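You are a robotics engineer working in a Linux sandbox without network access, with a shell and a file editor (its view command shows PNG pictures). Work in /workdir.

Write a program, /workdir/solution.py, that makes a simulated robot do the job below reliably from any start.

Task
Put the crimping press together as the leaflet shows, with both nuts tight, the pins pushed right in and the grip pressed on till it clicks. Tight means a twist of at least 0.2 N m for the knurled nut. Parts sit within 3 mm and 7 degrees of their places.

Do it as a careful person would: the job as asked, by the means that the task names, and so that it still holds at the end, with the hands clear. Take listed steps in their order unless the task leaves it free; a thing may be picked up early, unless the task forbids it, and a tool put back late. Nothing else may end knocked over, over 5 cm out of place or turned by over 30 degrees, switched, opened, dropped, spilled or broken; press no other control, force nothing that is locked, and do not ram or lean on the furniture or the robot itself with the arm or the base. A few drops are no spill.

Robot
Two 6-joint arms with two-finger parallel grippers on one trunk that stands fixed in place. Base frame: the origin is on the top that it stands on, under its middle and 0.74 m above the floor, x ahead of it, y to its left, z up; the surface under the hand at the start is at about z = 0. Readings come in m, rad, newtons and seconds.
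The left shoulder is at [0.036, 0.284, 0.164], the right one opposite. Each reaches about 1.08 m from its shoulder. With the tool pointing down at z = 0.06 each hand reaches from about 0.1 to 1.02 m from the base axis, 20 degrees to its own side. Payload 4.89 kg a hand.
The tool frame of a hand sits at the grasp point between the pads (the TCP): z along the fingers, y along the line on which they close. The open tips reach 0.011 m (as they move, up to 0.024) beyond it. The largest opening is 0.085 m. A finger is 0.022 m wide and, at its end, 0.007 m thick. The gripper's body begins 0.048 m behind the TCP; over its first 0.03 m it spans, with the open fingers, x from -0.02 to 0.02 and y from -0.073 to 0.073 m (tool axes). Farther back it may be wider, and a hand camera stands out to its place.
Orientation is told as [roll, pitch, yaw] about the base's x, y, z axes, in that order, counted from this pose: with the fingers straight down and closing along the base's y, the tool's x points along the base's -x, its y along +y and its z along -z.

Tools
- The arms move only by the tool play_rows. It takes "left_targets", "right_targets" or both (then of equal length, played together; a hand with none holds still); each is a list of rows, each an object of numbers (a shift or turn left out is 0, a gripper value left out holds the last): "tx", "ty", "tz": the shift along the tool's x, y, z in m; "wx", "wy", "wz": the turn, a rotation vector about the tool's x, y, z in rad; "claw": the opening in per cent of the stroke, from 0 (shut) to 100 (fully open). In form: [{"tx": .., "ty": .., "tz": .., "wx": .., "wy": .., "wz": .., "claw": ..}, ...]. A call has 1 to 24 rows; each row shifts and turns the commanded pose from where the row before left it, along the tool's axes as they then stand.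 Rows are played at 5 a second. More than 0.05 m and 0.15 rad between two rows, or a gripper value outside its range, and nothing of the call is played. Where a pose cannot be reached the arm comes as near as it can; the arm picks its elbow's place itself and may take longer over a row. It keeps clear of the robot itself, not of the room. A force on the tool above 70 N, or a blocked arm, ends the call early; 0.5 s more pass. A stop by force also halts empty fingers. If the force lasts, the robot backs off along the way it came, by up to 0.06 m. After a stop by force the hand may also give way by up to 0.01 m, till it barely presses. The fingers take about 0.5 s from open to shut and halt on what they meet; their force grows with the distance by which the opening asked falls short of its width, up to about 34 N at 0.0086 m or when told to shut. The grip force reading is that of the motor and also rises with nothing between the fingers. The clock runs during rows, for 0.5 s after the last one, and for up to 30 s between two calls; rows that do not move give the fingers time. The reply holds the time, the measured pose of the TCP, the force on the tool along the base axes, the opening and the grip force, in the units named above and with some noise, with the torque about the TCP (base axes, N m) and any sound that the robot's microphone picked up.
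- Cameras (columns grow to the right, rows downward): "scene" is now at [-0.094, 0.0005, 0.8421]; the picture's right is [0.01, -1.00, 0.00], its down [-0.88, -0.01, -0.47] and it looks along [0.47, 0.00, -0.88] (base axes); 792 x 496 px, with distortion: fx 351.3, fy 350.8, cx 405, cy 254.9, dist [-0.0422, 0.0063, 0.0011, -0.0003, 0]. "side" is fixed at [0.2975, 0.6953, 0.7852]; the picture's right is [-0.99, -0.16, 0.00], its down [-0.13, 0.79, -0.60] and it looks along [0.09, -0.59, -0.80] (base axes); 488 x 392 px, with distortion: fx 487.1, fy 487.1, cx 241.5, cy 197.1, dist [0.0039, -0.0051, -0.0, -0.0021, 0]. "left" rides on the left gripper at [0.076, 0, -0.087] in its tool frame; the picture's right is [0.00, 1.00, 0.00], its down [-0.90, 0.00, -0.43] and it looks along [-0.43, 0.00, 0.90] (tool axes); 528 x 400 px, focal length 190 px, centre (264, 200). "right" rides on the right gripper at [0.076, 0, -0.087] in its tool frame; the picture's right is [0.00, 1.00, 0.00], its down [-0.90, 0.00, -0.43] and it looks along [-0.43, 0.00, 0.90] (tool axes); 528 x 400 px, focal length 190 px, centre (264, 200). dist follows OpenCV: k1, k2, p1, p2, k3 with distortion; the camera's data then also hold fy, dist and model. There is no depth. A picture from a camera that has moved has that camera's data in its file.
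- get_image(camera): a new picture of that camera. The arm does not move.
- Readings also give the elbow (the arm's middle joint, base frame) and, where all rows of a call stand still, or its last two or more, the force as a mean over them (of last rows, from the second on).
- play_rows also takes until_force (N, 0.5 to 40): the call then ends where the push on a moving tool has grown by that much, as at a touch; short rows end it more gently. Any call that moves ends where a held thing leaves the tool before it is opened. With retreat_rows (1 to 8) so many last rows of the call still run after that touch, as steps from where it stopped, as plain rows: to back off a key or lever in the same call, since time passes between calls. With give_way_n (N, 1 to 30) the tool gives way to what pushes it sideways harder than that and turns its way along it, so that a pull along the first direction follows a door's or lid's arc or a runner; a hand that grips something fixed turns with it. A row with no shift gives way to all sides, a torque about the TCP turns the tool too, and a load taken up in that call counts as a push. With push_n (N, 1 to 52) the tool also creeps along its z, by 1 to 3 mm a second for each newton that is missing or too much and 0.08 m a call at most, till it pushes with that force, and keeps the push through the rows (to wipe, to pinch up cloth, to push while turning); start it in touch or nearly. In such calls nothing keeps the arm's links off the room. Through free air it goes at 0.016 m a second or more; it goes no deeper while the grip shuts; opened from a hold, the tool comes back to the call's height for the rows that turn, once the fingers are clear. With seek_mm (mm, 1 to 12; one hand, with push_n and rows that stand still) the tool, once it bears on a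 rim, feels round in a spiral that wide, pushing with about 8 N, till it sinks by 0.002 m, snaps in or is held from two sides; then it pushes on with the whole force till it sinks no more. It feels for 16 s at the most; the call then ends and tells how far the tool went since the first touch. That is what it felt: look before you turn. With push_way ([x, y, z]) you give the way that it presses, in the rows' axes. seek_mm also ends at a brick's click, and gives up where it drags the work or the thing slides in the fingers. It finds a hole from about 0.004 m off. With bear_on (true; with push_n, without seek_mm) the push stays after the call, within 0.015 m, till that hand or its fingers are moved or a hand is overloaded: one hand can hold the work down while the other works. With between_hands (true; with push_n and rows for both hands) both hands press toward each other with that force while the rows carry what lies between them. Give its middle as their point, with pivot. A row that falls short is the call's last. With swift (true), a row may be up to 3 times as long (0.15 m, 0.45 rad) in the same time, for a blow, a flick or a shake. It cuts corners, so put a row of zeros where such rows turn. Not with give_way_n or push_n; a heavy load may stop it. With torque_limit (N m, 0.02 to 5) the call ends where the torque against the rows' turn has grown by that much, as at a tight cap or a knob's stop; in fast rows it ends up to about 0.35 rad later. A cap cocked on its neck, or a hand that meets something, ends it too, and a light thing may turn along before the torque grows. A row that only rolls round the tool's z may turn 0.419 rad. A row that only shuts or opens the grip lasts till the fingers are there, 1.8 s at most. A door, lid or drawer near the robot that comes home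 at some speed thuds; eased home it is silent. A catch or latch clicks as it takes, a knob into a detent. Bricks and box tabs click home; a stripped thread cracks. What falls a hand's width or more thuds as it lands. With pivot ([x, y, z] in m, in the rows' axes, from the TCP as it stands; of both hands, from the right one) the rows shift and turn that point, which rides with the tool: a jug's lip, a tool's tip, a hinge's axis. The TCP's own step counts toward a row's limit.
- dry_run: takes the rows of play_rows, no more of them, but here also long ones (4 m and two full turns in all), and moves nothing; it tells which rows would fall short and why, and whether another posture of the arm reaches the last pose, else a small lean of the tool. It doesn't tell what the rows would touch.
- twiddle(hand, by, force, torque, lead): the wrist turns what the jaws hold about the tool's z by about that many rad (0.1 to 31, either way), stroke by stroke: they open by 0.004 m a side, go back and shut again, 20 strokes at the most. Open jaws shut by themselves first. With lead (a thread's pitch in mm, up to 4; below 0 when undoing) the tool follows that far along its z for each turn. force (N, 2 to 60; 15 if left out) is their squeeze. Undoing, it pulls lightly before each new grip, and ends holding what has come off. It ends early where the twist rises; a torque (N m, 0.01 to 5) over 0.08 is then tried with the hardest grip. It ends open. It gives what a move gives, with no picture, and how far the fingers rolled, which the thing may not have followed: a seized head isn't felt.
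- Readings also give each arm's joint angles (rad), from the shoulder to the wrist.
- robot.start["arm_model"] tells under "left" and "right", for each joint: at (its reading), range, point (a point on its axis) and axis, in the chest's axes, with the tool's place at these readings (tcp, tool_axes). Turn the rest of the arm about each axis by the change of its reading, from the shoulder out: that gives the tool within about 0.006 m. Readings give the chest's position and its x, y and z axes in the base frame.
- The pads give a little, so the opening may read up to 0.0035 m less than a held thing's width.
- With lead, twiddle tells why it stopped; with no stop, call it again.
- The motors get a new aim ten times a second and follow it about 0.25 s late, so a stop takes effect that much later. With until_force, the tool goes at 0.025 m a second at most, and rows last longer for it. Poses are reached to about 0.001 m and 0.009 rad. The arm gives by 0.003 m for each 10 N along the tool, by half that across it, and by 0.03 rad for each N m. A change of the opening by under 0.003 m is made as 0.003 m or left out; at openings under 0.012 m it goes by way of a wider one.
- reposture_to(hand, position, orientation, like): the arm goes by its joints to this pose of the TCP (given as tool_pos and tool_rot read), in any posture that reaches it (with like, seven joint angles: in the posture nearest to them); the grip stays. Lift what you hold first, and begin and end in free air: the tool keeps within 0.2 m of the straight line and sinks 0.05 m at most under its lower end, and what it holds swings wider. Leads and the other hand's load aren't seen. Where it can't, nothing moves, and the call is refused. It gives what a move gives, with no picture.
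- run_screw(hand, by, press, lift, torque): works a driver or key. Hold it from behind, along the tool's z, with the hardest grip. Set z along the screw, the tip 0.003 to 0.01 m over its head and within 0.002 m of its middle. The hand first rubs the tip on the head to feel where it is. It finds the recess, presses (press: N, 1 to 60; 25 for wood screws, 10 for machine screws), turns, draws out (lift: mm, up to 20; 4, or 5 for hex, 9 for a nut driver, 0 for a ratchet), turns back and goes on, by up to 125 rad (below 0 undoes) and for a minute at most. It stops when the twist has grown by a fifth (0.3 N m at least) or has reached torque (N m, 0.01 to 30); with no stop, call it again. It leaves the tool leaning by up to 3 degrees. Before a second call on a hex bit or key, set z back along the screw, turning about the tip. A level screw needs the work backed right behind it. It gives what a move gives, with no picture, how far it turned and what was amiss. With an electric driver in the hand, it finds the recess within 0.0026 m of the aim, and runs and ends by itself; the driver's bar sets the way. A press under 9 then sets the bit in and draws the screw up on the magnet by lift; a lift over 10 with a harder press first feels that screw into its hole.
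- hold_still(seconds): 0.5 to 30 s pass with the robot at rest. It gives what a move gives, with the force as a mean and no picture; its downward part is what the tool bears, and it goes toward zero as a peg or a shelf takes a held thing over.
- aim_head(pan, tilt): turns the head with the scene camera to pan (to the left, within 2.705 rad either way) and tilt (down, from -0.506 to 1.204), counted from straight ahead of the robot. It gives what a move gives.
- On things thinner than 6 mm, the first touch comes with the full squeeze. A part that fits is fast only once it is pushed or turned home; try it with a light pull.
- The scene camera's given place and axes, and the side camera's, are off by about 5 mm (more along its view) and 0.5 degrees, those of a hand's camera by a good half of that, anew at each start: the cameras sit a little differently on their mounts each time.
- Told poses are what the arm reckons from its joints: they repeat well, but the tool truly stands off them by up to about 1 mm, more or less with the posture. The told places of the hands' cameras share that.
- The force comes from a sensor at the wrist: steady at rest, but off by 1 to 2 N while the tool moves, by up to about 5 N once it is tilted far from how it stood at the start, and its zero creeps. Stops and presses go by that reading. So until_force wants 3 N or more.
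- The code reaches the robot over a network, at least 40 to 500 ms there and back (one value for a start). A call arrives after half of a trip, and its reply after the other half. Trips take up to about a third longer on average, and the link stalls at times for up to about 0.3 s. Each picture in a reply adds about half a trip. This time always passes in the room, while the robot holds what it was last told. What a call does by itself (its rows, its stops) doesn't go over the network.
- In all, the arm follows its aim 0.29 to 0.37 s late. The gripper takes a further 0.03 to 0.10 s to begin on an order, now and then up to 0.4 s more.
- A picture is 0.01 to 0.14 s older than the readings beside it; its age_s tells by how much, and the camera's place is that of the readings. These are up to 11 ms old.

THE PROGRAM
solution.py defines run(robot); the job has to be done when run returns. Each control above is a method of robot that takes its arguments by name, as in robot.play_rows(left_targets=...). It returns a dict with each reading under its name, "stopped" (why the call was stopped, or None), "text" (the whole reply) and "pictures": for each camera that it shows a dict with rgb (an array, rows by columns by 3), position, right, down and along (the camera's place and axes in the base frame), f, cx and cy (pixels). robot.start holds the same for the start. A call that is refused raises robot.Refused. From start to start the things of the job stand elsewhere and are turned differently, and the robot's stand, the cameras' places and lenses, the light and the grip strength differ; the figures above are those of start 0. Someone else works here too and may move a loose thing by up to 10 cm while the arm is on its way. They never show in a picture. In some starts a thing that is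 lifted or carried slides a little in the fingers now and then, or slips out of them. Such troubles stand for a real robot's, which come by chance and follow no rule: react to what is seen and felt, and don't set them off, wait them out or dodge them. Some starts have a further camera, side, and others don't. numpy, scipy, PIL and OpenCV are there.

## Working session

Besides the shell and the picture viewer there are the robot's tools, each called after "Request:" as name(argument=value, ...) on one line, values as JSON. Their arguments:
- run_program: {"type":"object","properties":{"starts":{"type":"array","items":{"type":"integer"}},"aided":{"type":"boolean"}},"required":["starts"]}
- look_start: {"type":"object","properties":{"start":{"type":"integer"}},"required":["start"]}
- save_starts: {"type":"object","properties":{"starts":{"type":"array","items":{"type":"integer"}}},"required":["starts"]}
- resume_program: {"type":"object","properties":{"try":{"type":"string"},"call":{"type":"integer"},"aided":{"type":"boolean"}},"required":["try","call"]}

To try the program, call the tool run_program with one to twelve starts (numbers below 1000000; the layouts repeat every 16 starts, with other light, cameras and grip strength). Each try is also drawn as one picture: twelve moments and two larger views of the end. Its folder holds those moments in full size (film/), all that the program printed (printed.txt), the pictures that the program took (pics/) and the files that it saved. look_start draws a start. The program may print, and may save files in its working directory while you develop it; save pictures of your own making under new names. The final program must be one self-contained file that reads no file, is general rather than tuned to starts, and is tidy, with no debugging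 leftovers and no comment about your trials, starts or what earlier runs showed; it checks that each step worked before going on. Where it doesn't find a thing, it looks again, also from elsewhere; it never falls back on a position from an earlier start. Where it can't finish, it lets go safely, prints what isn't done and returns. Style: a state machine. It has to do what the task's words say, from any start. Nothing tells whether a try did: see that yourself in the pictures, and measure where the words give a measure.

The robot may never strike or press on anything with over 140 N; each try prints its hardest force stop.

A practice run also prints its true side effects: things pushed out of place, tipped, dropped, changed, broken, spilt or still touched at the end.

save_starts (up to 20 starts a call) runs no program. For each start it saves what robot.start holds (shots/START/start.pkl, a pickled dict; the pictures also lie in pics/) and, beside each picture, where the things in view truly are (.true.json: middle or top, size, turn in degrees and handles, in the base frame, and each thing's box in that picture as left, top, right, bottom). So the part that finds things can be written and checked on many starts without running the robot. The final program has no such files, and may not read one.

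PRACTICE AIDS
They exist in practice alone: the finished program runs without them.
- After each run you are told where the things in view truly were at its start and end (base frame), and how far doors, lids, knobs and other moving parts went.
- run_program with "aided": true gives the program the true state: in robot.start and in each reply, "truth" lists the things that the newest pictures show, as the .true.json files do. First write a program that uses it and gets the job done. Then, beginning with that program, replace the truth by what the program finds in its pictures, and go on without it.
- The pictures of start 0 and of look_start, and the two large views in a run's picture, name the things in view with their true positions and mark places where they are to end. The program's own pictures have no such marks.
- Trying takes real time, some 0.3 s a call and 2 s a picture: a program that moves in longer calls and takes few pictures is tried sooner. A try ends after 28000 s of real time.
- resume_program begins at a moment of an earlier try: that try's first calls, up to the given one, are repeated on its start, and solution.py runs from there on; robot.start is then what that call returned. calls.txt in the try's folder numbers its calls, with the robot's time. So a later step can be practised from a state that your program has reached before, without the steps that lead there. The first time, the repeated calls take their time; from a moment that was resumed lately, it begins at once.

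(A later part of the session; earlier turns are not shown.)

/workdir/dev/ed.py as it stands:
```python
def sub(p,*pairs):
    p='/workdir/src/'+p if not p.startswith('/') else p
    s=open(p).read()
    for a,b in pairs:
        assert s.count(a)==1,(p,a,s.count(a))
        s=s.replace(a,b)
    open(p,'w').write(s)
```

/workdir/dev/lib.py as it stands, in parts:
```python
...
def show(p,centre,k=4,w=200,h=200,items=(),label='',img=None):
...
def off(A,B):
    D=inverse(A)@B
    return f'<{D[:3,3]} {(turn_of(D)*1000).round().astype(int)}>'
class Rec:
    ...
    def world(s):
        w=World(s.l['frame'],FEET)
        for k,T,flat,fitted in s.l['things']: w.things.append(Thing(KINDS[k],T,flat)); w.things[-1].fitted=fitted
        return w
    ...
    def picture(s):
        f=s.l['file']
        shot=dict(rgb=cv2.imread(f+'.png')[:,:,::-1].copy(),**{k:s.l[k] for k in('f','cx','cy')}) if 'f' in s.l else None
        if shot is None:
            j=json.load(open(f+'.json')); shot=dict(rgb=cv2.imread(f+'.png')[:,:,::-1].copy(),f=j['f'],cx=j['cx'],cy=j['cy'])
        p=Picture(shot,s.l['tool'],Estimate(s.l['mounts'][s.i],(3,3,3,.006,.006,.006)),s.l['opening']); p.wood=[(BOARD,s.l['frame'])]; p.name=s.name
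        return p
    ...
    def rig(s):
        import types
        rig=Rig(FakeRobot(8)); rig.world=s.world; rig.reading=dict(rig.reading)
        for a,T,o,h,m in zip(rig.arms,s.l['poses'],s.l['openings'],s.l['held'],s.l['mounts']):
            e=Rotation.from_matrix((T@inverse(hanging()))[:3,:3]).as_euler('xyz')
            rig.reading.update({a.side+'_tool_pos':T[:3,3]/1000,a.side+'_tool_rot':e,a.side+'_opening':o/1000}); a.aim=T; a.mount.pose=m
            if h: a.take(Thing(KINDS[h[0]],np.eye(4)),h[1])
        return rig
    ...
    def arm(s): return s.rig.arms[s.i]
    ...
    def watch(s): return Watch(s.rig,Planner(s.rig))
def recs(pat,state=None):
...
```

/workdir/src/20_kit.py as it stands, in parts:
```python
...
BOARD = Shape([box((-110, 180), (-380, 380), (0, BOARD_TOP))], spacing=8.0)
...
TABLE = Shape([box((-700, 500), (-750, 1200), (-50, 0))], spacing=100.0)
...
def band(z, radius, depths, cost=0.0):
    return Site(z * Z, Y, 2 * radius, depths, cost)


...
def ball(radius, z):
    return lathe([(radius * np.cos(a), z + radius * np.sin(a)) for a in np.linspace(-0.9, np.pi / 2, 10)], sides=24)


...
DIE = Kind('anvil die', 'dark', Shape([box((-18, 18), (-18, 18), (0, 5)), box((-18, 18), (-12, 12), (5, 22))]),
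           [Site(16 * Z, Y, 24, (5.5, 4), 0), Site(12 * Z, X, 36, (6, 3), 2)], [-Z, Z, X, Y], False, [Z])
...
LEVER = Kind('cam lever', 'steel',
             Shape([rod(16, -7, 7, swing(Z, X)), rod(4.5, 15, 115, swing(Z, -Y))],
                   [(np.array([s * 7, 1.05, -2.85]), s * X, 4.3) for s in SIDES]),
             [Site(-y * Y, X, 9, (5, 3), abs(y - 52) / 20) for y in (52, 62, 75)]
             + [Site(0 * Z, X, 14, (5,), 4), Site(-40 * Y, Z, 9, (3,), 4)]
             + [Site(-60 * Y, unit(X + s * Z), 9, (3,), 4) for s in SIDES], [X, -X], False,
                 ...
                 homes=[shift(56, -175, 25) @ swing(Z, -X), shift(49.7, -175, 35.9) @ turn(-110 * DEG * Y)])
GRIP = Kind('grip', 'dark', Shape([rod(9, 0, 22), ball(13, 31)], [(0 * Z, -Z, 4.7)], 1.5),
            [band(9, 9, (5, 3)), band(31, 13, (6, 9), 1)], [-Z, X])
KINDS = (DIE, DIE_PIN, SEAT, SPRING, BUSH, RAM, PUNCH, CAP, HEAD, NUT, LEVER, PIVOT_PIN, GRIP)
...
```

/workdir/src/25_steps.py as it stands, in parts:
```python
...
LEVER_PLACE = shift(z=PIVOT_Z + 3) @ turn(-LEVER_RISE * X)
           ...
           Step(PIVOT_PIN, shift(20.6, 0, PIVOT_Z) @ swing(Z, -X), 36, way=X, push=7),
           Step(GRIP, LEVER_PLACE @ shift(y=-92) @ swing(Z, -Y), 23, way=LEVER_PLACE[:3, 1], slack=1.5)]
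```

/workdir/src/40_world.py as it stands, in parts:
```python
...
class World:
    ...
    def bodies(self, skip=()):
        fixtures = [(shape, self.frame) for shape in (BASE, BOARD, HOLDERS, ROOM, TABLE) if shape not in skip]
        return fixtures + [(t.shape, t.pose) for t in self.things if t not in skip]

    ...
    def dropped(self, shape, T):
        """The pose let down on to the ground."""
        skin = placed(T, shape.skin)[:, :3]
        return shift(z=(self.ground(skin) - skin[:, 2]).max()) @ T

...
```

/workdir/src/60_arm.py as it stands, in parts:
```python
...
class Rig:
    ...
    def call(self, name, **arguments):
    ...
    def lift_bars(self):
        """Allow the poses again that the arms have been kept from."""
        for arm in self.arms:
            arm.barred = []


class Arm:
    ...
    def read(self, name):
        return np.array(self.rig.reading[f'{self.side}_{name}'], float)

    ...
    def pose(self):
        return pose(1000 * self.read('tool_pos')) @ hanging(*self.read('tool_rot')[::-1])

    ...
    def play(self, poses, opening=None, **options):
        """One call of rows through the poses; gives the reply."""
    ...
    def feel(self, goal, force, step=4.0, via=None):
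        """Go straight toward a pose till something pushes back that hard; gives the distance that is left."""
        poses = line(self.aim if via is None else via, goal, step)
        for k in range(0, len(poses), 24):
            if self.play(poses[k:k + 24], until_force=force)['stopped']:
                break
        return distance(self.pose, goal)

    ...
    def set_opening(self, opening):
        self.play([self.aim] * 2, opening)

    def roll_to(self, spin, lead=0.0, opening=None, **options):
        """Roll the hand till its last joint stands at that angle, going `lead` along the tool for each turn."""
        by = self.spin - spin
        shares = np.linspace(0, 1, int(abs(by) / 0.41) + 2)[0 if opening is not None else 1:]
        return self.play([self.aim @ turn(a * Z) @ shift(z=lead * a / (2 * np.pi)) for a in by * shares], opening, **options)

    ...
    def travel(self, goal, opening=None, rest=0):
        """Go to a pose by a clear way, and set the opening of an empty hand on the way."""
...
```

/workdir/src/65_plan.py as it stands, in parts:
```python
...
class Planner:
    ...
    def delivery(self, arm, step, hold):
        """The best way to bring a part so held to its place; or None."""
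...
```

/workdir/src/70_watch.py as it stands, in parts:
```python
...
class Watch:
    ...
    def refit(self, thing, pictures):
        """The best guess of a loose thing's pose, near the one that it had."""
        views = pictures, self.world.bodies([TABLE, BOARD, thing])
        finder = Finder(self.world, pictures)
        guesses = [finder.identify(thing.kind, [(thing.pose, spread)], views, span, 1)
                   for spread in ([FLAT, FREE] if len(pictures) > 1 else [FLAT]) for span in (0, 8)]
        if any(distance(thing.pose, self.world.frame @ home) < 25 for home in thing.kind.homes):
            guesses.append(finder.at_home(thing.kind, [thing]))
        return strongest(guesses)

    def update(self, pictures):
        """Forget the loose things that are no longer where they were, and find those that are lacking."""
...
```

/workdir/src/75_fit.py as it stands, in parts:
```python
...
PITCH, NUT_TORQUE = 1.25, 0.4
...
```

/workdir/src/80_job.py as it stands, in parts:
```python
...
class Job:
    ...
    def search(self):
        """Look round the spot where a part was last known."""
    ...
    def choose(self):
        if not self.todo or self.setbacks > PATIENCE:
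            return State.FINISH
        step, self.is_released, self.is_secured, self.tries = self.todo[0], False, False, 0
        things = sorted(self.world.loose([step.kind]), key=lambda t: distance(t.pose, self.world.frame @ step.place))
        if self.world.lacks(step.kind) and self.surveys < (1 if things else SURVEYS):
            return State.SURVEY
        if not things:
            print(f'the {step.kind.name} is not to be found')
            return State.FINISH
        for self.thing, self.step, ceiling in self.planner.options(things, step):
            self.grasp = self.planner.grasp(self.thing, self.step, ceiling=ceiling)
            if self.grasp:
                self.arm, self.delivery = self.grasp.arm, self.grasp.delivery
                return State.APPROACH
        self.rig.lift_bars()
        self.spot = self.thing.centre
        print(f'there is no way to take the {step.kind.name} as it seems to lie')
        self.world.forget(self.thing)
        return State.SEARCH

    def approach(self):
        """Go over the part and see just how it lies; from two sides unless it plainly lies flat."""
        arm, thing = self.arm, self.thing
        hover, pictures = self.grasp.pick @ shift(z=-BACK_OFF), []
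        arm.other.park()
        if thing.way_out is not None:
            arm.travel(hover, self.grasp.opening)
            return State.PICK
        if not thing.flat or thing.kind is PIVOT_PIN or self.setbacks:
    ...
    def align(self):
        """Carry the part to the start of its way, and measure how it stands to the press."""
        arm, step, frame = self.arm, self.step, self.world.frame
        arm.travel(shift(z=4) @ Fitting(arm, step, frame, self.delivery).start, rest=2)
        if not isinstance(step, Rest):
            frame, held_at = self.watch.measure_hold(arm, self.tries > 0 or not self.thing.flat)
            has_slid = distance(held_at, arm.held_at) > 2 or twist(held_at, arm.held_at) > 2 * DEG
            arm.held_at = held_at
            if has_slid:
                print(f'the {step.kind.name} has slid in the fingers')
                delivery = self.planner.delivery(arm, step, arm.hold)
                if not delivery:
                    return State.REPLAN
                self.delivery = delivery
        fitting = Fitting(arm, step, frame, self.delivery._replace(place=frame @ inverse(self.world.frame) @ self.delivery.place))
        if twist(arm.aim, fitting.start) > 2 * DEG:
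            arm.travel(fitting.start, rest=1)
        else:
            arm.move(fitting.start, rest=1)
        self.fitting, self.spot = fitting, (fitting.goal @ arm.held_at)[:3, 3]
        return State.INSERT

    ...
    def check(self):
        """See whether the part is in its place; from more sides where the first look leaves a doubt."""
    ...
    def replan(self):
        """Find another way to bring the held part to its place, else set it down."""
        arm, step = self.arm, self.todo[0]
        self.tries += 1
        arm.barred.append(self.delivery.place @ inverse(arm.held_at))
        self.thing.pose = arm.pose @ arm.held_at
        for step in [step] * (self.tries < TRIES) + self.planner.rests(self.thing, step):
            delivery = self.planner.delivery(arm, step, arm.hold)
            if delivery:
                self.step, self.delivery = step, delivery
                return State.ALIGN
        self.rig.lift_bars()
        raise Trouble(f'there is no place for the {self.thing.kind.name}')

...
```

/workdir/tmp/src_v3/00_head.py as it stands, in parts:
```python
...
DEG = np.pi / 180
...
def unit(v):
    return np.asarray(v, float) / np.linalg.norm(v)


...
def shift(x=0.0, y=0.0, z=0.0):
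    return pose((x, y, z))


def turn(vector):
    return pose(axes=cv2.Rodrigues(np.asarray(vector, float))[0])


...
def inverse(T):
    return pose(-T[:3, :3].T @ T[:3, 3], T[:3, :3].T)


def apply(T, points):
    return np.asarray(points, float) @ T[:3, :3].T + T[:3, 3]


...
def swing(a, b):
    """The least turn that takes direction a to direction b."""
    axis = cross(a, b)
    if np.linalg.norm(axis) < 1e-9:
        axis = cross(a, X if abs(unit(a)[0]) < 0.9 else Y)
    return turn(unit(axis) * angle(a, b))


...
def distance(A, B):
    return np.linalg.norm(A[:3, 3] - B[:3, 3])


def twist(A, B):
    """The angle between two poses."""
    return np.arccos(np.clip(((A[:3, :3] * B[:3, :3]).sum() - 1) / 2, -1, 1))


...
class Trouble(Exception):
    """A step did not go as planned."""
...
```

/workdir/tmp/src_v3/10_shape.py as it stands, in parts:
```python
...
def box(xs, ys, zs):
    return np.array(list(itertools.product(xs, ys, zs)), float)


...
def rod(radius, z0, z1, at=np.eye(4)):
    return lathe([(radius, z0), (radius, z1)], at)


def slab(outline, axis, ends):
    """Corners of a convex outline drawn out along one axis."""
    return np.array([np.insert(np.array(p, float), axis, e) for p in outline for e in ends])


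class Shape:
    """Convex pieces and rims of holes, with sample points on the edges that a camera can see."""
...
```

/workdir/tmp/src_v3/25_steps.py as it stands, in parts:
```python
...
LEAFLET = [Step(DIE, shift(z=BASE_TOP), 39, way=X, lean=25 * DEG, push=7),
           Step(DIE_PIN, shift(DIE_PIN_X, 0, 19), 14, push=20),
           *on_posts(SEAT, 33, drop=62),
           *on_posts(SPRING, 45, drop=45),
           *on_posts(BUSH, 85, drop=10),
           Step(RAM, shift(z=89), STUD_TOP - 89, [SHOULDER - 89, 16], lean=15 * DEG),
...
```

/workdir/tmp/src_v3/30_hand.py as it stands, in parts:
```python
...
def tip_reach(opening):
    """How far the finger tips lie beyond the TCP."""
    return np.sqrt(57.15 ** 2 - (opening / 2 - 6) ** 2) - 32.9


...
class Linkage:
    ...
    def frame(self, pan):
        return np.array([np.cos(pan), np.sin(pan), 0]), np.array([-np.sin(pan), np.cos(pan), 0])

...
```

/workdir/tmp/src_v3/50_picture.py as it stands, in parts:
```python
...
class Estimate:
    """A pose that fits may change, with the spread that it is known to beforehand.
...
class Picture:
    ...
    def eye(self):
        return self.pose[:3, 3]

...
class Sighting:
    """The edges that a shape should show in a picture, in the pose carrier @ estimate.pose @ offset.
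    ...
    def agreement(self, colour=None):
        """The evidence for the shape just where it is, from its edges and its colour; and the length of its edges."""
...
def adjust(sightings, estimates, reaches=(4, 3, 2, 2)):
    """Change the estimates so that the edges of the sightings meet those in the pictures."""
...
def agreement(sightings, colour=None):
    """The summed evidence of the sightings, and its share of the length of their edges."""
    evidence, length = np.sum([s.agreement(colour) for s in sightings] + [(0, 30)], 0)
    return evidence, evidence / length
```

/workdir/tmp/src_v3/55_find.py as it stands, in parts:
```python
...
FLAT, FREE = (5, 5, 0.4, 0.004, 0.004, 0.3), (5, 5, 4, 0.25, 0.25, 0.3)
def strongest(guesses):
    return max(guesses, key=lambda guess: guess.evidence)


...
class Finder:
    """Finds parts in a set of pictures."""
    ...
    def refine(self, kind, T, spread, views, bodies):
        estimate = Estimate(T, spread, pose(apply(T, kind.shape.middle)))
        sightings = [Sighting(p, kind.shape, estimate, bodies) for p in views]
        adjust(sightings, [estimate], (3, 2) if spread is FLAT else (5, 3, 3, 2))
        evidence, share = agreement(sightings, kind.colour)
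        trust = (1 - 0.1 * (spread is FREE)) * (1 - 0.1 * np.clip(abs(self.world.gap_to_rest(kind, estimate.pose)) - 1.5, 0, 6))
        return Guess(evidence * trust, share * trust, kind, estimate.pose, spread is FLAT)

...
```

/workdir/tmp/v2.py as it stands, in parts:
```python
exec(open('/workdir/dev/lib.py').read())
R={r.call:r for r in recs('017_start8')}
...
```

View /workdir/tmp/a.png

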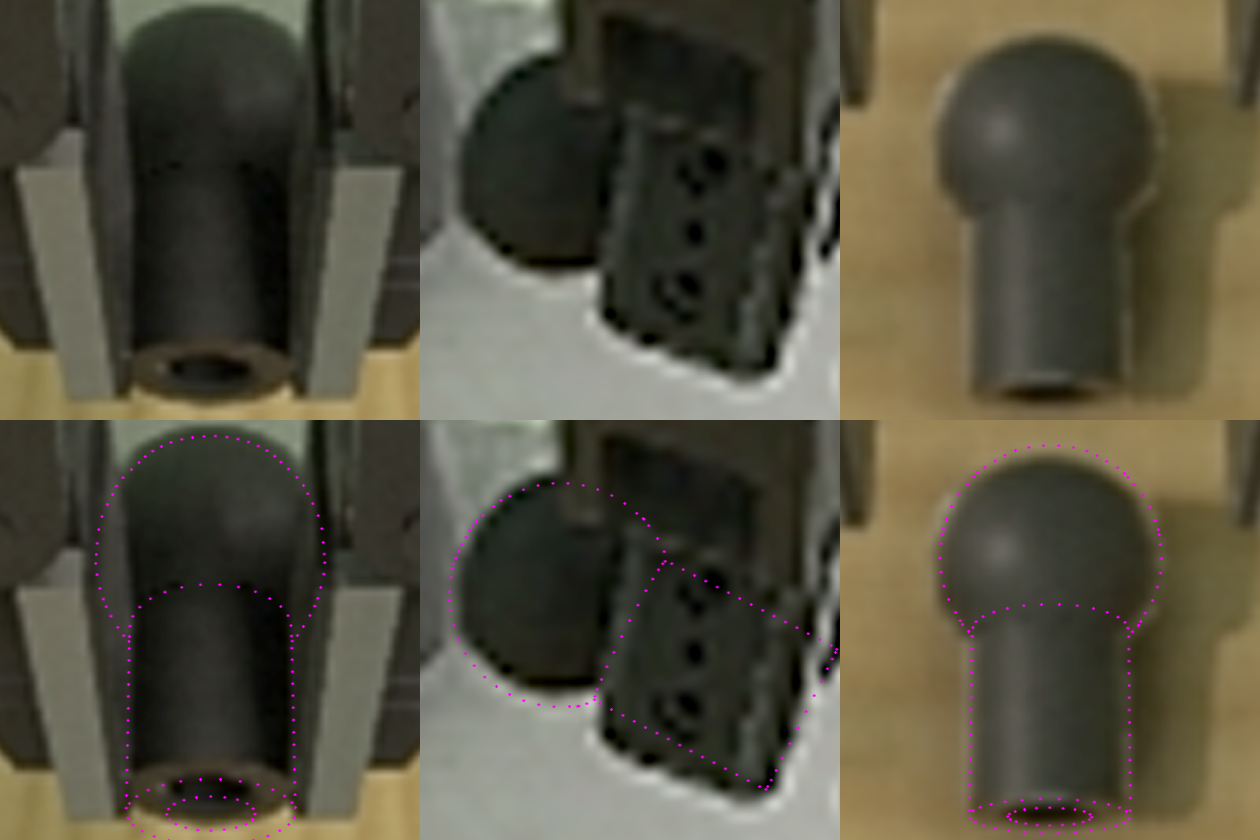

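```bash
cd /workdir && cat > tmp/v3.py <<'E'
exec(open('/workdir/dev/lib.py').read())
data=[]
for r in recs('017','approach')+recs('016','approach'):
    if r.l['target']==KINDS.index(GRIP):
        th=[t for t in r.world.things if t.kind is GRIP][0]; data.append((r,th))
print(len(data))
def score(rb,zb,rn):
    sh=Shape([rod(rn,0,zb-np.sqrt(rb**2-rn**2)+0.3),ball(rb,zb)],[(0*Z,-Z,4.7)],1.5); tot=[]
    for r,th in data:
        ax=unit(th.pose[:3,2]*(1,1,0)); 
        if abs(th.pose[2,2])>0.5: continue
        tilt=np.arcsin((rb-rn)/zb*0.97)
        T=pose(th.centre)@swing(Z,ax*np.cos(tilt)+Z*np.sin(tilt))@pose(-sh.middle); T=r.world.dropped(sh,T)
        e=Estimate(T,FLAT,pose(th.centre)); s=[Sighting(r.picture,sh,e,r.world.bodies([TABLE,BOARD,th]))]
        adjust(s,[e],(5,3,2,2)); tot.append(agreement(s)[1])
    return np.mean(tot)
for rn in (8.5,9):
  for rb in (12,12.5,13):
    print(rn,rb,[round(score(rb,zb,rn),3) for zb in (28,29,30,31,32)],flush=True)
E
OMP_NUM_THREADS=1 python3 tmp/v3.py | sed 's/np.float64//g'; grep -n "FLAT\b.*=" src/55_find.py | head -3; sed -n 50,88p src/55_find.py
```

```text
9
8.5 12 [(0.242), (0.295), (0.315), (0.281), (0.232)]
8.5 12.5 [(0.301), (0.363), (0.369), (0.309), (0.243)]
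8.5 13 [(0.299), (0.335), (0.308), (0.238), (0.207)]
9 12 [(0.225), (0.267), (0.272), (0.238), (0.197)]
9 12.5 [(0.28), (0.326), (0.316), (0.257), (0.205)]
9 13 [(0.283), (0.289), (0.24), (0.183), (0.168)]
65:FLAT, FREE = (5, 5, 0.4, 0.004, 0.004, 0.3), (5, 5, 4, 0.25, 0.25, 0.3)
    base = Estimate(pose(shifts[j]) @ guesses[k], (10, 10, 0.3, 1e-3, 1e-3, 0.1))
    sightings = [Sighting(p, BASE, base) for p in pictures]
    board = [Sighting(p, BOARD, base, [(BASE, base.pose)], weight=0.3) for p in pictures]
    adjust(sightings + board + pads, [base] + mounts, (5, 4, 3, 2, 2))
    return base.pose if agreement(sightings)[1] > 0.1 else None


class Guess(namedtuple('Guess', 'evidence share kind pose flat')):
    """A pose in which a part may lie; the share is its evidence for each pixel of its edges."""

    @property
    def centre(self):
        return apply(self.pose, self.kind.shape.middle)


FLAT, FREE = (5, 5, 0.4, 0.004, 0.004, 0.3), (5, 5, 4, 0.25, 0.25, 0.3)


def strongest(guesses):
    return max(guesses, key=lambda guess: guess.evidence)


def overlap(a, b):
    """Whether two parts, or guesses of them, take the same room."""
    inner = 0.75 * a.kind.shape.skin[::3] + 0.25 * np.r_[a.kind.shape.middle, 0]
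    return b.kind.shape.gap(b.pose, placed(a.pose, inner), 1.0) < 0


def is_within(spot, guess):
    return np.linalg.norm(placed(guess.pose, guess.kind.shape.skin)[:, :2] - spot[:2], axis=1).min() < 7


class Finder:
    """Finds parts in a set of pictures."""

    def __init__(self, world, pictures):
        self.world, self.pictures = world, pictures
        for picture in pictures:
            picture.wood = [(BOARD, world.frame)]
```

```bash
cd /workdir && python3 - <<'E'
exec(open('dev/ed.py').read())
sub('20_kit.py',("Shape([rod(9, 0, 22), ball(13, 31)]","Shape([rod(8.8, 0, 21), ball(12.7, 29.5)]"),("band(31, 13, (6, 9), 1)","band(29.5, 12.8, (6, 9), 1)"))
E
cat > tmp/v4.py <<'E'
exec(open('/workdir/dev/lib.py').read())
import builtins
note=lambda *a: print('     ',*a) if a[0]=='check' else None
step=LEAFLET[16]
for r in recs('017','check')+recs('016','check'):
    if r.l['target']==KINDS.index(GRIP):
        th=[t for t in r.world.things if t.kind is GRIP][0]; print(r.name,end=' '); r.watch.check(th,step,[r.picture])
E
OMP_NUM_THREADS=1 python3 tmp/v4.py; grep -h "\] press" runs/01[67]*/printed.txt | cut -c1-90
```

```text
017s15c335       check [133.28   0.83   1.72] [131.1    0.81   2.54]
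017s15c341       check [0. 0. 0.] [ 0.  0. -3.]
017s15c343       check [135.31   0.8    0.64] [132.08   0.76   1.97]
017s15c345       check [123.42   0.8    2.69] [127.3    0.82   3.19]
017s4c343       check [152.9    0.9    2.61] [152.86   0.89   3.53]
017s4c349       check [0. 0. 0.] [ 0.  0. -3.]
017s4c351       check [147.6    0.84   0.88] [144.56   0.81   1.98]
017s4c353       check [141.26   0.81   2.04] [141.87   0.81   2.19]
017s6c300       check [61.06  0.4   0.25] [131.09   0.85   5.18]
017s6c306       check [154.95   0.87   2.73] [154.76   0.87   2.97]
017s8c422       check [75.76  0.42  1.52] [137.27   0.77   4.23]
017s8c424       check [76.22  0.44  1.56] [142.74   0.83   3.75]
017s8c427       check [148.88   0.87   2.18] [154.41   0.89   3.31]
017s8c433       check [0. 0. 0.] [ 0.  0. -3.]
017s8c435       check [143.3    0.81   0.89] [140.41   0.79   2.05]
017s8c437       check [144.87   0.83   2.63] [144.2    0.82   2.81]
016s5c389       check [74.89  0.46  0.76] [132.78   0.8    3.98]
016s5c395       check [0. 0. 0.] [ 0.  0. -3.]
016s5c397       check [122.26   0.71   0.85] [122.85   0.7    1.73]
016s5c399       check [120.13   0.78   2.79] [126.14   0.82   3.29]
  [392 969s] press <[ 0.78 -0.31 -1.01] [-5  4  0]> [-0.2 -3.5  1.5] stopped in row 18 (ri
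  [338 633s] press <[ 0.02 -0.16  0.16] [-5 10  0]> [ 0.2 -2.7  1.9] stopped in row 19 (ri
  [346 739s] press <[ 0.18 -0.32 -0.67] [ 4 11  0]> [-0.1 -2.5  2.4] stopped in row 18 (ri
  [303 620s] press <[ 0.75 -0.18 -0.6 ] [ 0 -8 -6]> [-0.2 -3.5  2.3] stopped in row 19 (ri
  [430 954s] press <[-0.03  0.18  0.25] [ 2  7 -4]> [-0.7 -3.8  1.7] stopped in row 18 (ri
```

```bash
cd /workdir && python3 - <<'E'
exec(open('dev/ed.py').read())
sub('25_steps.py',("shift(y=-92) @ swing(Z, -Y), 23, way=LEVER_PLACE[:3, 1], slack=1.5)","shift(y=-94.5) @ swing(Z, -Y), 21, way=LEVER_PLACE[:3, 1], slack=3)"))
import glob,re,numpy as np,collections
D=collections.defaultdict(list)
for f in sorted(glob.glob('runs/01[3-7]*/printed.txt')):
    name=None
    for l in open(f):
        m=re.search(r'== (.+?) (REST)? ?(left|right)',l)
        if m: name=m[1].strip(); first=True
        m=re.search(r'TRUE held \[(.*?)\] tilt (\S+) (\S+)',l)
        if m and first:
            v=np.array(m[1].split(),float); D[name].append(v); first=False
            if np.abs(v).max()>1.6: print(f.split('/')[1],name,l.strip())
for k,v in D.items(): print(k,len(v),np.round(np.mean(v,0),1),np.round(np.std(v,0),1))
E
grep -h -A1 "== cam" runs/01[3-7]*/printed.txt | grep refit
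```

```text
016_start5 cam lever [342 868s] TRUE held [ 3.82  0.46 -1.14] tilt 70 20.0
017_start15 cam lever [288 542s] TRUE held [ 3.58  0.27 -1.3 ] tilt 70 20.3
017_start4 return spring [137 298s] TRUE held [-1.63 -0.36  1.17] tilt 179 179.7
017_start4 cam lever [278 580s] TRUE held [ 0.58 -0.56 -1.85] tilt 71 20.0
017_start8 die pin [74 176s] TRUE held [-0.84  0.47  1.69] tilt 0 0.1
017_start8 guide bush [184 408s] TRUE held [0.65 0.11 1.67] tilt 0 0.2
anvil die 12 [-0.1 -0.2 -0.4] [0.6 0.3 0.6]
die pin 14 [-0.2  0.1 -0.2] [0.5 0.3 0.6]
spring seat 17 [ 0.3  0.1 -0.3] [0.4 0.4 0.4]
knurled nut 3 [ 0.6  0.3 -0. ] [0.3 0.3 0.4]
cam lever 6 [ 1.3  0.1 -1. ] [1.7 0.4 0.6]
pivot pin 7 [0.1 0.1 0.2] [0.7 0.5 0.5]
return spring 12 [-0.2 -0.1 -0.2] [0.6 0.2 0.6]
guide bush 12 [ 0.5 -0.3 -0.1] [0.4 0.3 0.6]
ram plate 6 [ 0.3 -0.1 -0.1] [0.2 0.3 0.8]
crimping punch 5 [0.1 0.1 0. ] [0.4 0.4 0.4]
thrust cap 5 [ 0.4  0.  -0.5] [0.2 0.3 0.5]
press head 5 [ 0.4  0.1 -0.2] [0.2 0.4 0.6]
  [336 856s] refit 1 72 0.25 [-0.19  4.03  0.07] 0.2 True
  [282 532s] refit 1 69 0.24 [0.12 4.14 0.09] 0.1 True
  [272 568s] refit 1 59 0.2 [-0.57  0.27  0.41] 0.3 True
  [247 501s] refit 1 97 0.32 [ 0.36  0.22 -0.02] 0.1 True
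  [317 682s] refit 1 73 0.24 [ 0.68 -0.21 -0.15] 0.2 True
  [264 565s] refit 1 76 0.26 [-0.03 -0.19 -0.14] 0.3 True
```

```bash
cd /workdir && cat > tmp/v5.py <<'E'
exec(open('/workdir/dev/lib.py').read())
ims=[]
for r in recs('016','approach')+recs('017','approach'):
    if r.l['target']==KINDS.index(LEVER):
        th=[t for t in r.world.things if t.kind is LEVER][0]; w=r.world
        home=w.frame@LEVER.homes[0]; F=Finder(w,[r.picture]); views=[r.picture],w.bodies([TABLE,BOARD,th])
        out=[]
        for sp in ((1,1,.4,.004,.004,.01),FLAT):
            g=F.refine(LEVER,home,sp,*views); out.append((round(g.evidence),round(g.share,2),(g.centre-apply(home,LEVER.shape.middle)).round(1)))
        g=r.watch.refit(th,[r.picture])
        print(r.name,out,'refit',round(g.evidence),(g.centre-apply(home,LEVER.shape.middle)).round(1),'survey',(th.centre-apply(home,LEVER.shape.middle)).round(1))
        if len(ims)<4: ims+=[show(r.picture,th.centre,3.5,600,200),show(r.picture,th.centre,3.5,600,200,[(LEVER.shape,home)])]
cv2.imwrite('tmp/a.png',np.vstack([np.hstack(ims[:2]),np.hstack(ims[2:])]))
E
OMP_NUM_THREADS=1 python3 tmp/v5.py | sed 's/np.float64//g'
```

```text
016s5c336 [(70, (0.24), array([ 0.6,  0.3, -0.3])), (69, (0.24), array([ 0.6,  0.4, -0.3]))] refit 72 [ 0.7  4.  -0.4] survey [ 0.9 -0.  -0.5]
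017s15c282 [(65, (0.23), array([ 0.6,  0.9, -0.1])), (67, (0.23), array([ 0.5,  0.9, -0.2]))] refit 69 [ 1.1  4.2 -0.6] survey [ 1.   0.  -0.7]
017s4c272 [(58, (0.2), array([-0.1,  0.4, -0.2])), (59, (0.2), array([-0.1,  0.6, -0.3]))] refit 59 [-0.1  0.6 -0.3] survey [ 0.5  0.3 -0.7]
017s6c247 [(95, (0.31), array([0.5, 0.6, 0. ])), (94, (0.31), array([ 0.5,  0.7, -0. ]))] refit 97 [0.5 0.5 0.5] survey [0.2 0.3 0.5]
017s7c317 [(73, (0.24), array([ 1.1, -0. , -0.1])), (46, (0.15), array([ 0.7,  0.7, -0.3]))] refit 73 [ 1.1  0.1 -0.4] survey [ 0.4  0.3 -0.2]
017s8c264 [(72, (0.25), array([ 0. ,  0.4, -0.2])), (72, (0.25), array([ 0. ,  0.4, -0.2]))] refit 76 [ 0.7 -0.2 -0.3] survey [ 0.7 -0.  -0.2]
```

View /workdir/tmp/a.png

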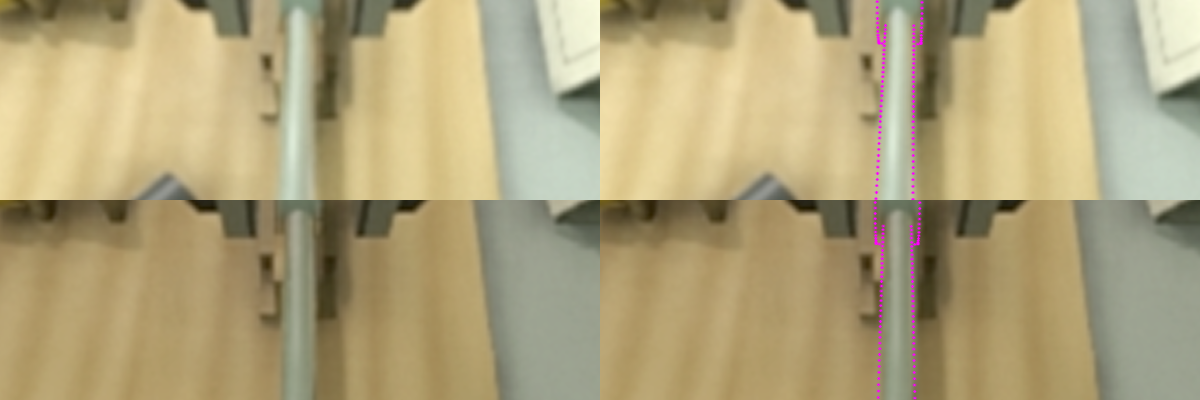

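```bash
cd /workdir && python3 - <<'E'
exec(open('dev/ed.py').read())
sub('70_watch.py',("""        return strongest(guesses)

    def update""","""        return max(guesses, key=lambda g: g.evidence * (1 - min(np.linalg.norm(g.centre - thing.centre) / 25, 0.2)))

    def update"""))
E
for f in runs/017*/printed.txt; do echo $f; sed -n '1,/anvil die is in/p' $f | grep "in hand\|witness\|slid\|level\|advance -\|advance 35\|:" | cut -c1-140; done
cat > tmp/v2.py <<'E'
exec(open('/workdir/dev/lib.py').read())
top=[];bot=[]
for pat in ('017_start15','017_start4','014_start6'):
    R=[r for r in recs(pat,'align') if r.l['target']==0][:2]
    T=R[0].l['tool']@R[0].held[1]
    for r in R[:2 if len(R)>1 and R[1].side!=R[0].side else 1]:
        c=apply(T,DIE.shape.middle); k=np.linalg.norm(r.picture.eye-c)/40
        top.append(show(r.picture,c,k,260,260)); bot.append(show(r.picture,c,k,260,260,[(DIE.shape,T)]))
cv2.imwrite('tmp/a.png',np.vstack([np.hstack(top[:5]),np.hstack(bot[:5])]))
E
python3 tmp/v2.py
```

```text
runs/017_start0/printed.txt
  [40 89s] in hand 76 127 0.23 0.46 drift 5.4 <[-0.14 -0.1   4.88] [ -8 404  -1]>
  [43 96s] witness 144 191 0.29 0.38 <[-1.39 -0.29 -1.58] [-10  32  18]>
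the anvil die has slid in the fingers
  [49 110s] level <[0.06 0.11 1.12] [ 1  4 -4]> [-0.5  0.3  0.2]
  [50 111s] advance 35 left 34.8 <[-0.01 -0.5   0.06] [ 1 -3  5]> [ 0.  -0.3 -0.3] [-0.02  0.    0.  ]
  [52 116s] advance -5.8 left -0.9 <[-0.    0.11  0.15] [0 2 1]> [-1.2  0.3 -0.2] [-0.02 -0.02  0.04]
runs/017_start15/printed.txt
  [41 91s] in hand 115 153 0.37 0.44 drift 1.0 <[-2.85 -0.09  3.36] [-11  29   6]>
  [44 98s] witness 200 224 0.41 0.45 <[-1.65 -0.5   0.55] [-23  41  -2]>
the anvil die has slid in the fingers
  [49 109s] level <[ 0.68  0.3  -0.5 ] [ 2  3 -2]> [ 0.  -0.2 -0.2]
  [50 110s] advance 35 left 34.8 <[-0.01 -0.1  -0.17] [ 2  3 -2]> [-0.5  0.2 -0.3] [ 0.04 -0.04  0.  ]
  [52 114s] advance -5.8 left 1.3 <[-0.02  0.25 -0.34] [0 3 0]> [-1.4  0.4 -0.3] [-0.08 -0.13  0.  ]
runs/017_start4/printed.txt
  [52 129s] in hand 135 161 0.41 0.48 drift 2.2 <[-3.54  0.03 -3.19] [ -5 -55  13]>
  [56 136s] level <[ 0.54 -0.73 -0.28] [ 1 -1  2]> [-1.3 -0.9  1. ]
  [57 138s] advance 35 left 34.93 <[0.   0.46 0.04] [ 1 -1  2]> [-1.1 -0.9  0.5] [ 0.04 -0.14  0.  ]
  [59 142s] advance -5.8 left 0.83 <[-0.    0.01  0.05] [ 1  4 -1]> [-1.  -1.   0.1] [-0.01 -0.03 -0.01]
runs/017_start6/printed.txt
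  [39 93s] in hand 152 178 0.44 0.55 drift 4.7 <[0.86 0.08 2.73] [   8 -320   -1]>
  [43 100s] level <[0.01 0.16 1.38] [2 3 1]> [ 0.4 -0.6  1. ]
  [44 101s] advance 35 left 35.32 <[ 0.   -0.33 -0.09] [-5  3  1]> [-0.8  0.   0.2] [-0.01 -0.04 -0.02]
  [46 106s] advance -5.8 left -0.58 <[-0.   -0.24  0.05] [-2  3 -1]> [-1.  -0.2 -0.1] [ 0.04  0.01 -0.02]
runs/017_start7/printed.txt
  [40 95s] in hand 143 169 0.44 0.52 drift 1.9 <[-3.42  0.09 -3.28] [  2 -27  14]>
  [44 102s] level <[-0.01 -0.18  0.15] [ 3 -3 -2]> [-1.  -0.8  0.4]
  [45 103s] advance 35 left 37.99 <[-0.   -0.28  0.02] [ 3 -5 -2]> [-0.2  0.6 -0.3] [-0.06 -0.06  0.01]
  [46 104s] advance 35 left 35.09 <[-0.  -0.5 -0.1] [ 3 -3 -2]> [-1.6  0.2 -0.2] [-0.02 -0.15  0.02]
  [48 109s] advance -5.8 left 0.49 <[-0.   -0.25 -0.17] [0 4 3]> [-2.   0.6 -0.3] [ 0.05 -0.21  0.06]
runs/017_start8/printed.txt
  [43 110s] advance -25 left -0.39 <[1.28 0.16 0.46] [ 1 -4  5]> [0.  0.1 1.1] [ 0.   -0.02  0.04]
  [56 142s] in hand 190 199 0.6 0.6 drift 0.5 <[-0.26  0.06 -0.18] [-1  3  8]>
  [60 149s] level <[0.64 0.12 0.12] [-3 -1 -1]> [-1.   0.7  0.6]
  [61 151s] advance 35 left 34.85 <[ 0.02 -0.58 -0.11] [ 4  2 -1]> [-1.8 -1.   0.1] [ 0.13 -0.2   0.  ]
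  [63 155s] advance -5.8 left 0.75 <[ 0.03 -0.14 -0.15] [4 2 1]> [-1.8  0.2  0.4] [-0.02 -0.07  0.  ]
```

View /workdir/tmp/a.png

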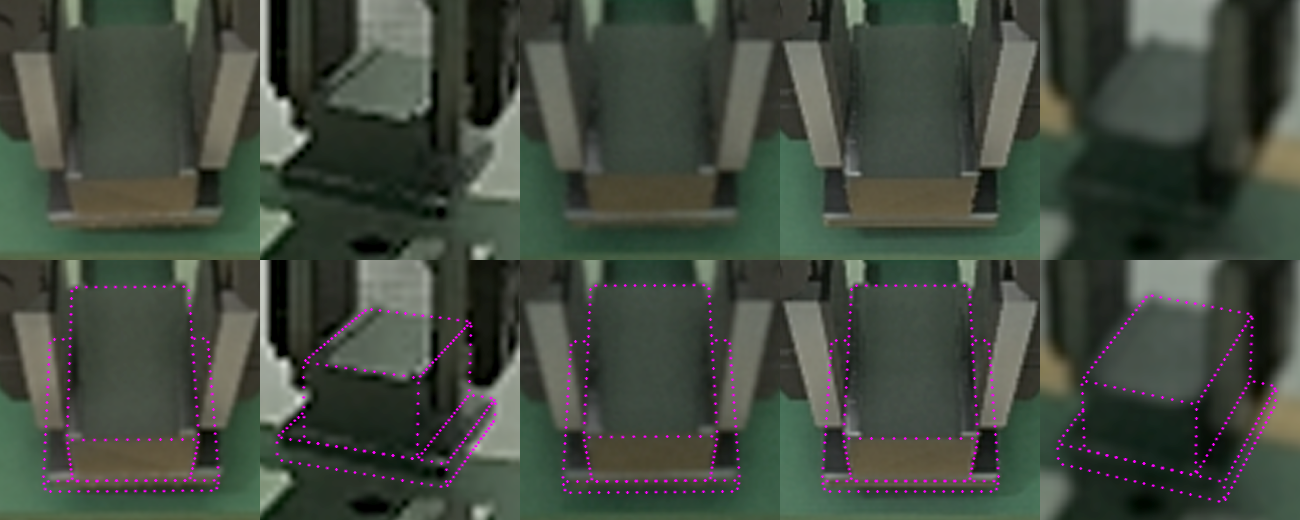

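```bash
cd /workdir && cat > tmp/v3.py <<'E'
exec(open('/workdir/dev/lib.py').read())
note=lambda *a:None
data=[]
for r in recs('017')+recs('014'):
    if r.l['target']==0 and r.state=='align' and r.held: data.append((r,'hand',r.held[1],r.l['tool']))
    if r.l['target']==0 and r.state=='approach':
        th=[t for t in r.world.things if t.kind is DIE]
        if th and th[0].flat: data.append((r,th[0],th[0].pose,np.eye(4)))
print(len(data))
def make(p):
    L,W,F,w,H,b,c=p
    return Shape([np.vstack([box((-L+b,L-b),(-W+b,W-b),[0]),box((-L,L),(-W,W),(b+.01,F))]) if b>.05 else box((-L,L),(-W,W),(0,F)),
      slab([(-w,F),(w,F),(w,H-c),(w-c,H),(c-w,H),(-w,H-c)],0,(-L,L)) if c>.05 else box((-L,L),(-w,w),(F,H))])
def score(p):
    sh=make(p); tot=[]
    for r,th,T,car in data:
        e=Estimate(T,(.6,.3,.4,.004,.004,.01) if th=='hand' else (2,2,.3,.004,.004,.05)); s=[Sighting(r.picture,sh,e,r.world.bodies([TABLE,BOARD,th]),car)]
        adjust(s,[e],(3,2)); tot.append(agreement(s)[1])
    return np.mean(tot)
p=np.array([18,18,5,12,22,0,0.]); best=score(p); print(best)
for it in range(2):
  for k in range(7):
    for d in (-0.5,0.5):
        while True:
            q=p.copy(); q[k]+=d
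            if q[k]<0: break
            s=score(q)
            if s>best+0.002: p,best=q,s
            else: break
  print(p,best,flush=True)
E
OMP_NUM_THREADS=1 python3 tmp/v3.py
```

```text
30
0.2693326350640538
[18.  18.   4.5 12.  22.   0.   0. ] 0.2730434183593414
[18.  18.   4.5 12.  22.   0.   0. ] 0.2730434183593414
```

```bash
cd /workdir && python3 - <<'E'
exec(open('dev/ed.py').read())
sub('80_job.py',
("""            has_slid = distance(held_at, arm.held_at) > 2 or twist(held_at, arm.held_at) > 2 * DEG
""","""            has_slid = distance(held_at, arm.held_at) > 3.5 or twist(held_at, arm.held_at) > 4 * DEG
"""),
("""        self.rig.lift_bars()
        raise Trouble(f'there is no place""","""        self.rig.lift_bars()
        self.step, self.tries = self.todo[0], 0
        raise Trouble(f'there is no place"""),
("""        arm.barred.append(self.delivery.place @ inverse(arm.held_at))
""","""        arm.barred += [self.delivery.place @ inverse(arm.held_at)] * (self.tries > 1)
"""))
E
cat > dev/e9.py <<'E'
_nuts = []
def _curve(arm, by, n):
    out = []
    for _ in range(n):
        T = arm.aim @ turn(by * Z) @ shift(z=PITCH * by / 6.283)
        arm.play([T] * 2)
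        out.append(float(arm.read('wrist_torque')[2]))
    return out
def _regrip(arm, spin):
    arm.roll_to(spin, 0, 35.0); arm.set_opening(0)
def screw_down(arm, place):
    over = pose(place + (6.5 + tip_reach(26)) * Z, (swing(arm.aim[:3, 2], -Z) @ arm.aim)[:3, :3])
    arm.travel(shift(z=30) @ over, 35.0)
    if arm.feel(over, 4.0, 5.0) > 2:
        raise Trouble('the fingers met something over the nut')
    spin = arm.spin
    for _ in range(10):
        arm.roll_to(2.9, PITCH, 35.0)
        arm.set_opening(0)
        if abs(arm.opening - 26) > 2.5:
            raise Trouble('the fingers missed the nut')
        reply = arm.roll_to(-2.9, PITCH, torque_limit=0.15)
        if reply['stopped']:
            break
    note('stroke', _, off(over, arm.pose), arm.opening, arm.read('wrist_force'), arm.read('wrist_torque'), arm.spin, arm.read('grasp_force'), arm.rig.heard)
    _nuts.append(1)
    _regrip(arm, 1.0)
    note('on', _curve(arm, 0.06, 12))
    if len(_nuts) == 1:
        _regrip(arm, 0.0)
        note('undo', _curve(arm, -0.04, 12))
        _regrip(arm, 1.0)
        note('on again', _curve(arm, 0.06, 14))
        arm.set_opening(35.0)
        reply = arm.rig.call('twiddle', hand=arm.side, by=5.0, force=60, torque=0.25, lead=PITCH)
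        arm.aim = arm.pose
        note('twiddle', off(over, arm.pose), [l for l in reply['text'].split('\n') if not l.startswith(('left', 'right', 'chest', 'head'))])
    arm.set_opening(35.0)
    arm.roll_to(spin)
E
python3 dev/mk.py dev/e9.py; cat tmp/t8.py | head -40
```

```text
2288 lines
exec(open('dev/lib.py').read())
for s in map(int,sys.argv[1:]):
    G=pickle.load(open(f'tmp/cal{s}.pkl','rb'))[0]; rig=Rig(FakeRobot(s)); w=rig.world=World(G,FEET); w.things=found(s); P=Planner(rig)
    print('start',s)
    for st in LEAFLET:
        t=time.time(); loose=[t for t in w.things if t.kind is st.kind and not t.fitted]
        if not loose: continue
        th=loose[0]; g=P.grasp(th,st); tag=''
        if not g:
            for i,r in enumerate(P.rests(th,st)):
                g=P.grasp(th,r); tag=f'REGRASP{i}'
                if g: break
        if not g: print('  ',st.kind.name,'NONE',th.centre,round(time.time()-t,1))
        else:
            end=g.delivery.place@g.hold.tool
            if len(sys.argv)<4 or g.cost>8 or tag: print(f"   {st.kind.name:15s} {tag} {g.arm.side[0]} cost {g.cost:.1f} hold {g.hold.cost:.1f} w{g.hold.width:.0f}+{g.opening-g.hold.width:.0f} pick lean {lean_of(g.pick)/DEG:.0f} yaw {heading(-g.pick[:3,0])/DEG:.0f} | end lean {lean_of(end)/DEG:.0f} yaw {heading(-end[:3,0])/DEG:.0f} short {g.delivery.short} dc {g.delivery.cost:.1f} t {time.time()-t:.1f} at {th.centre.round()}",flush=True)
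        th.pose=G@st.place; th.fitted=True
```

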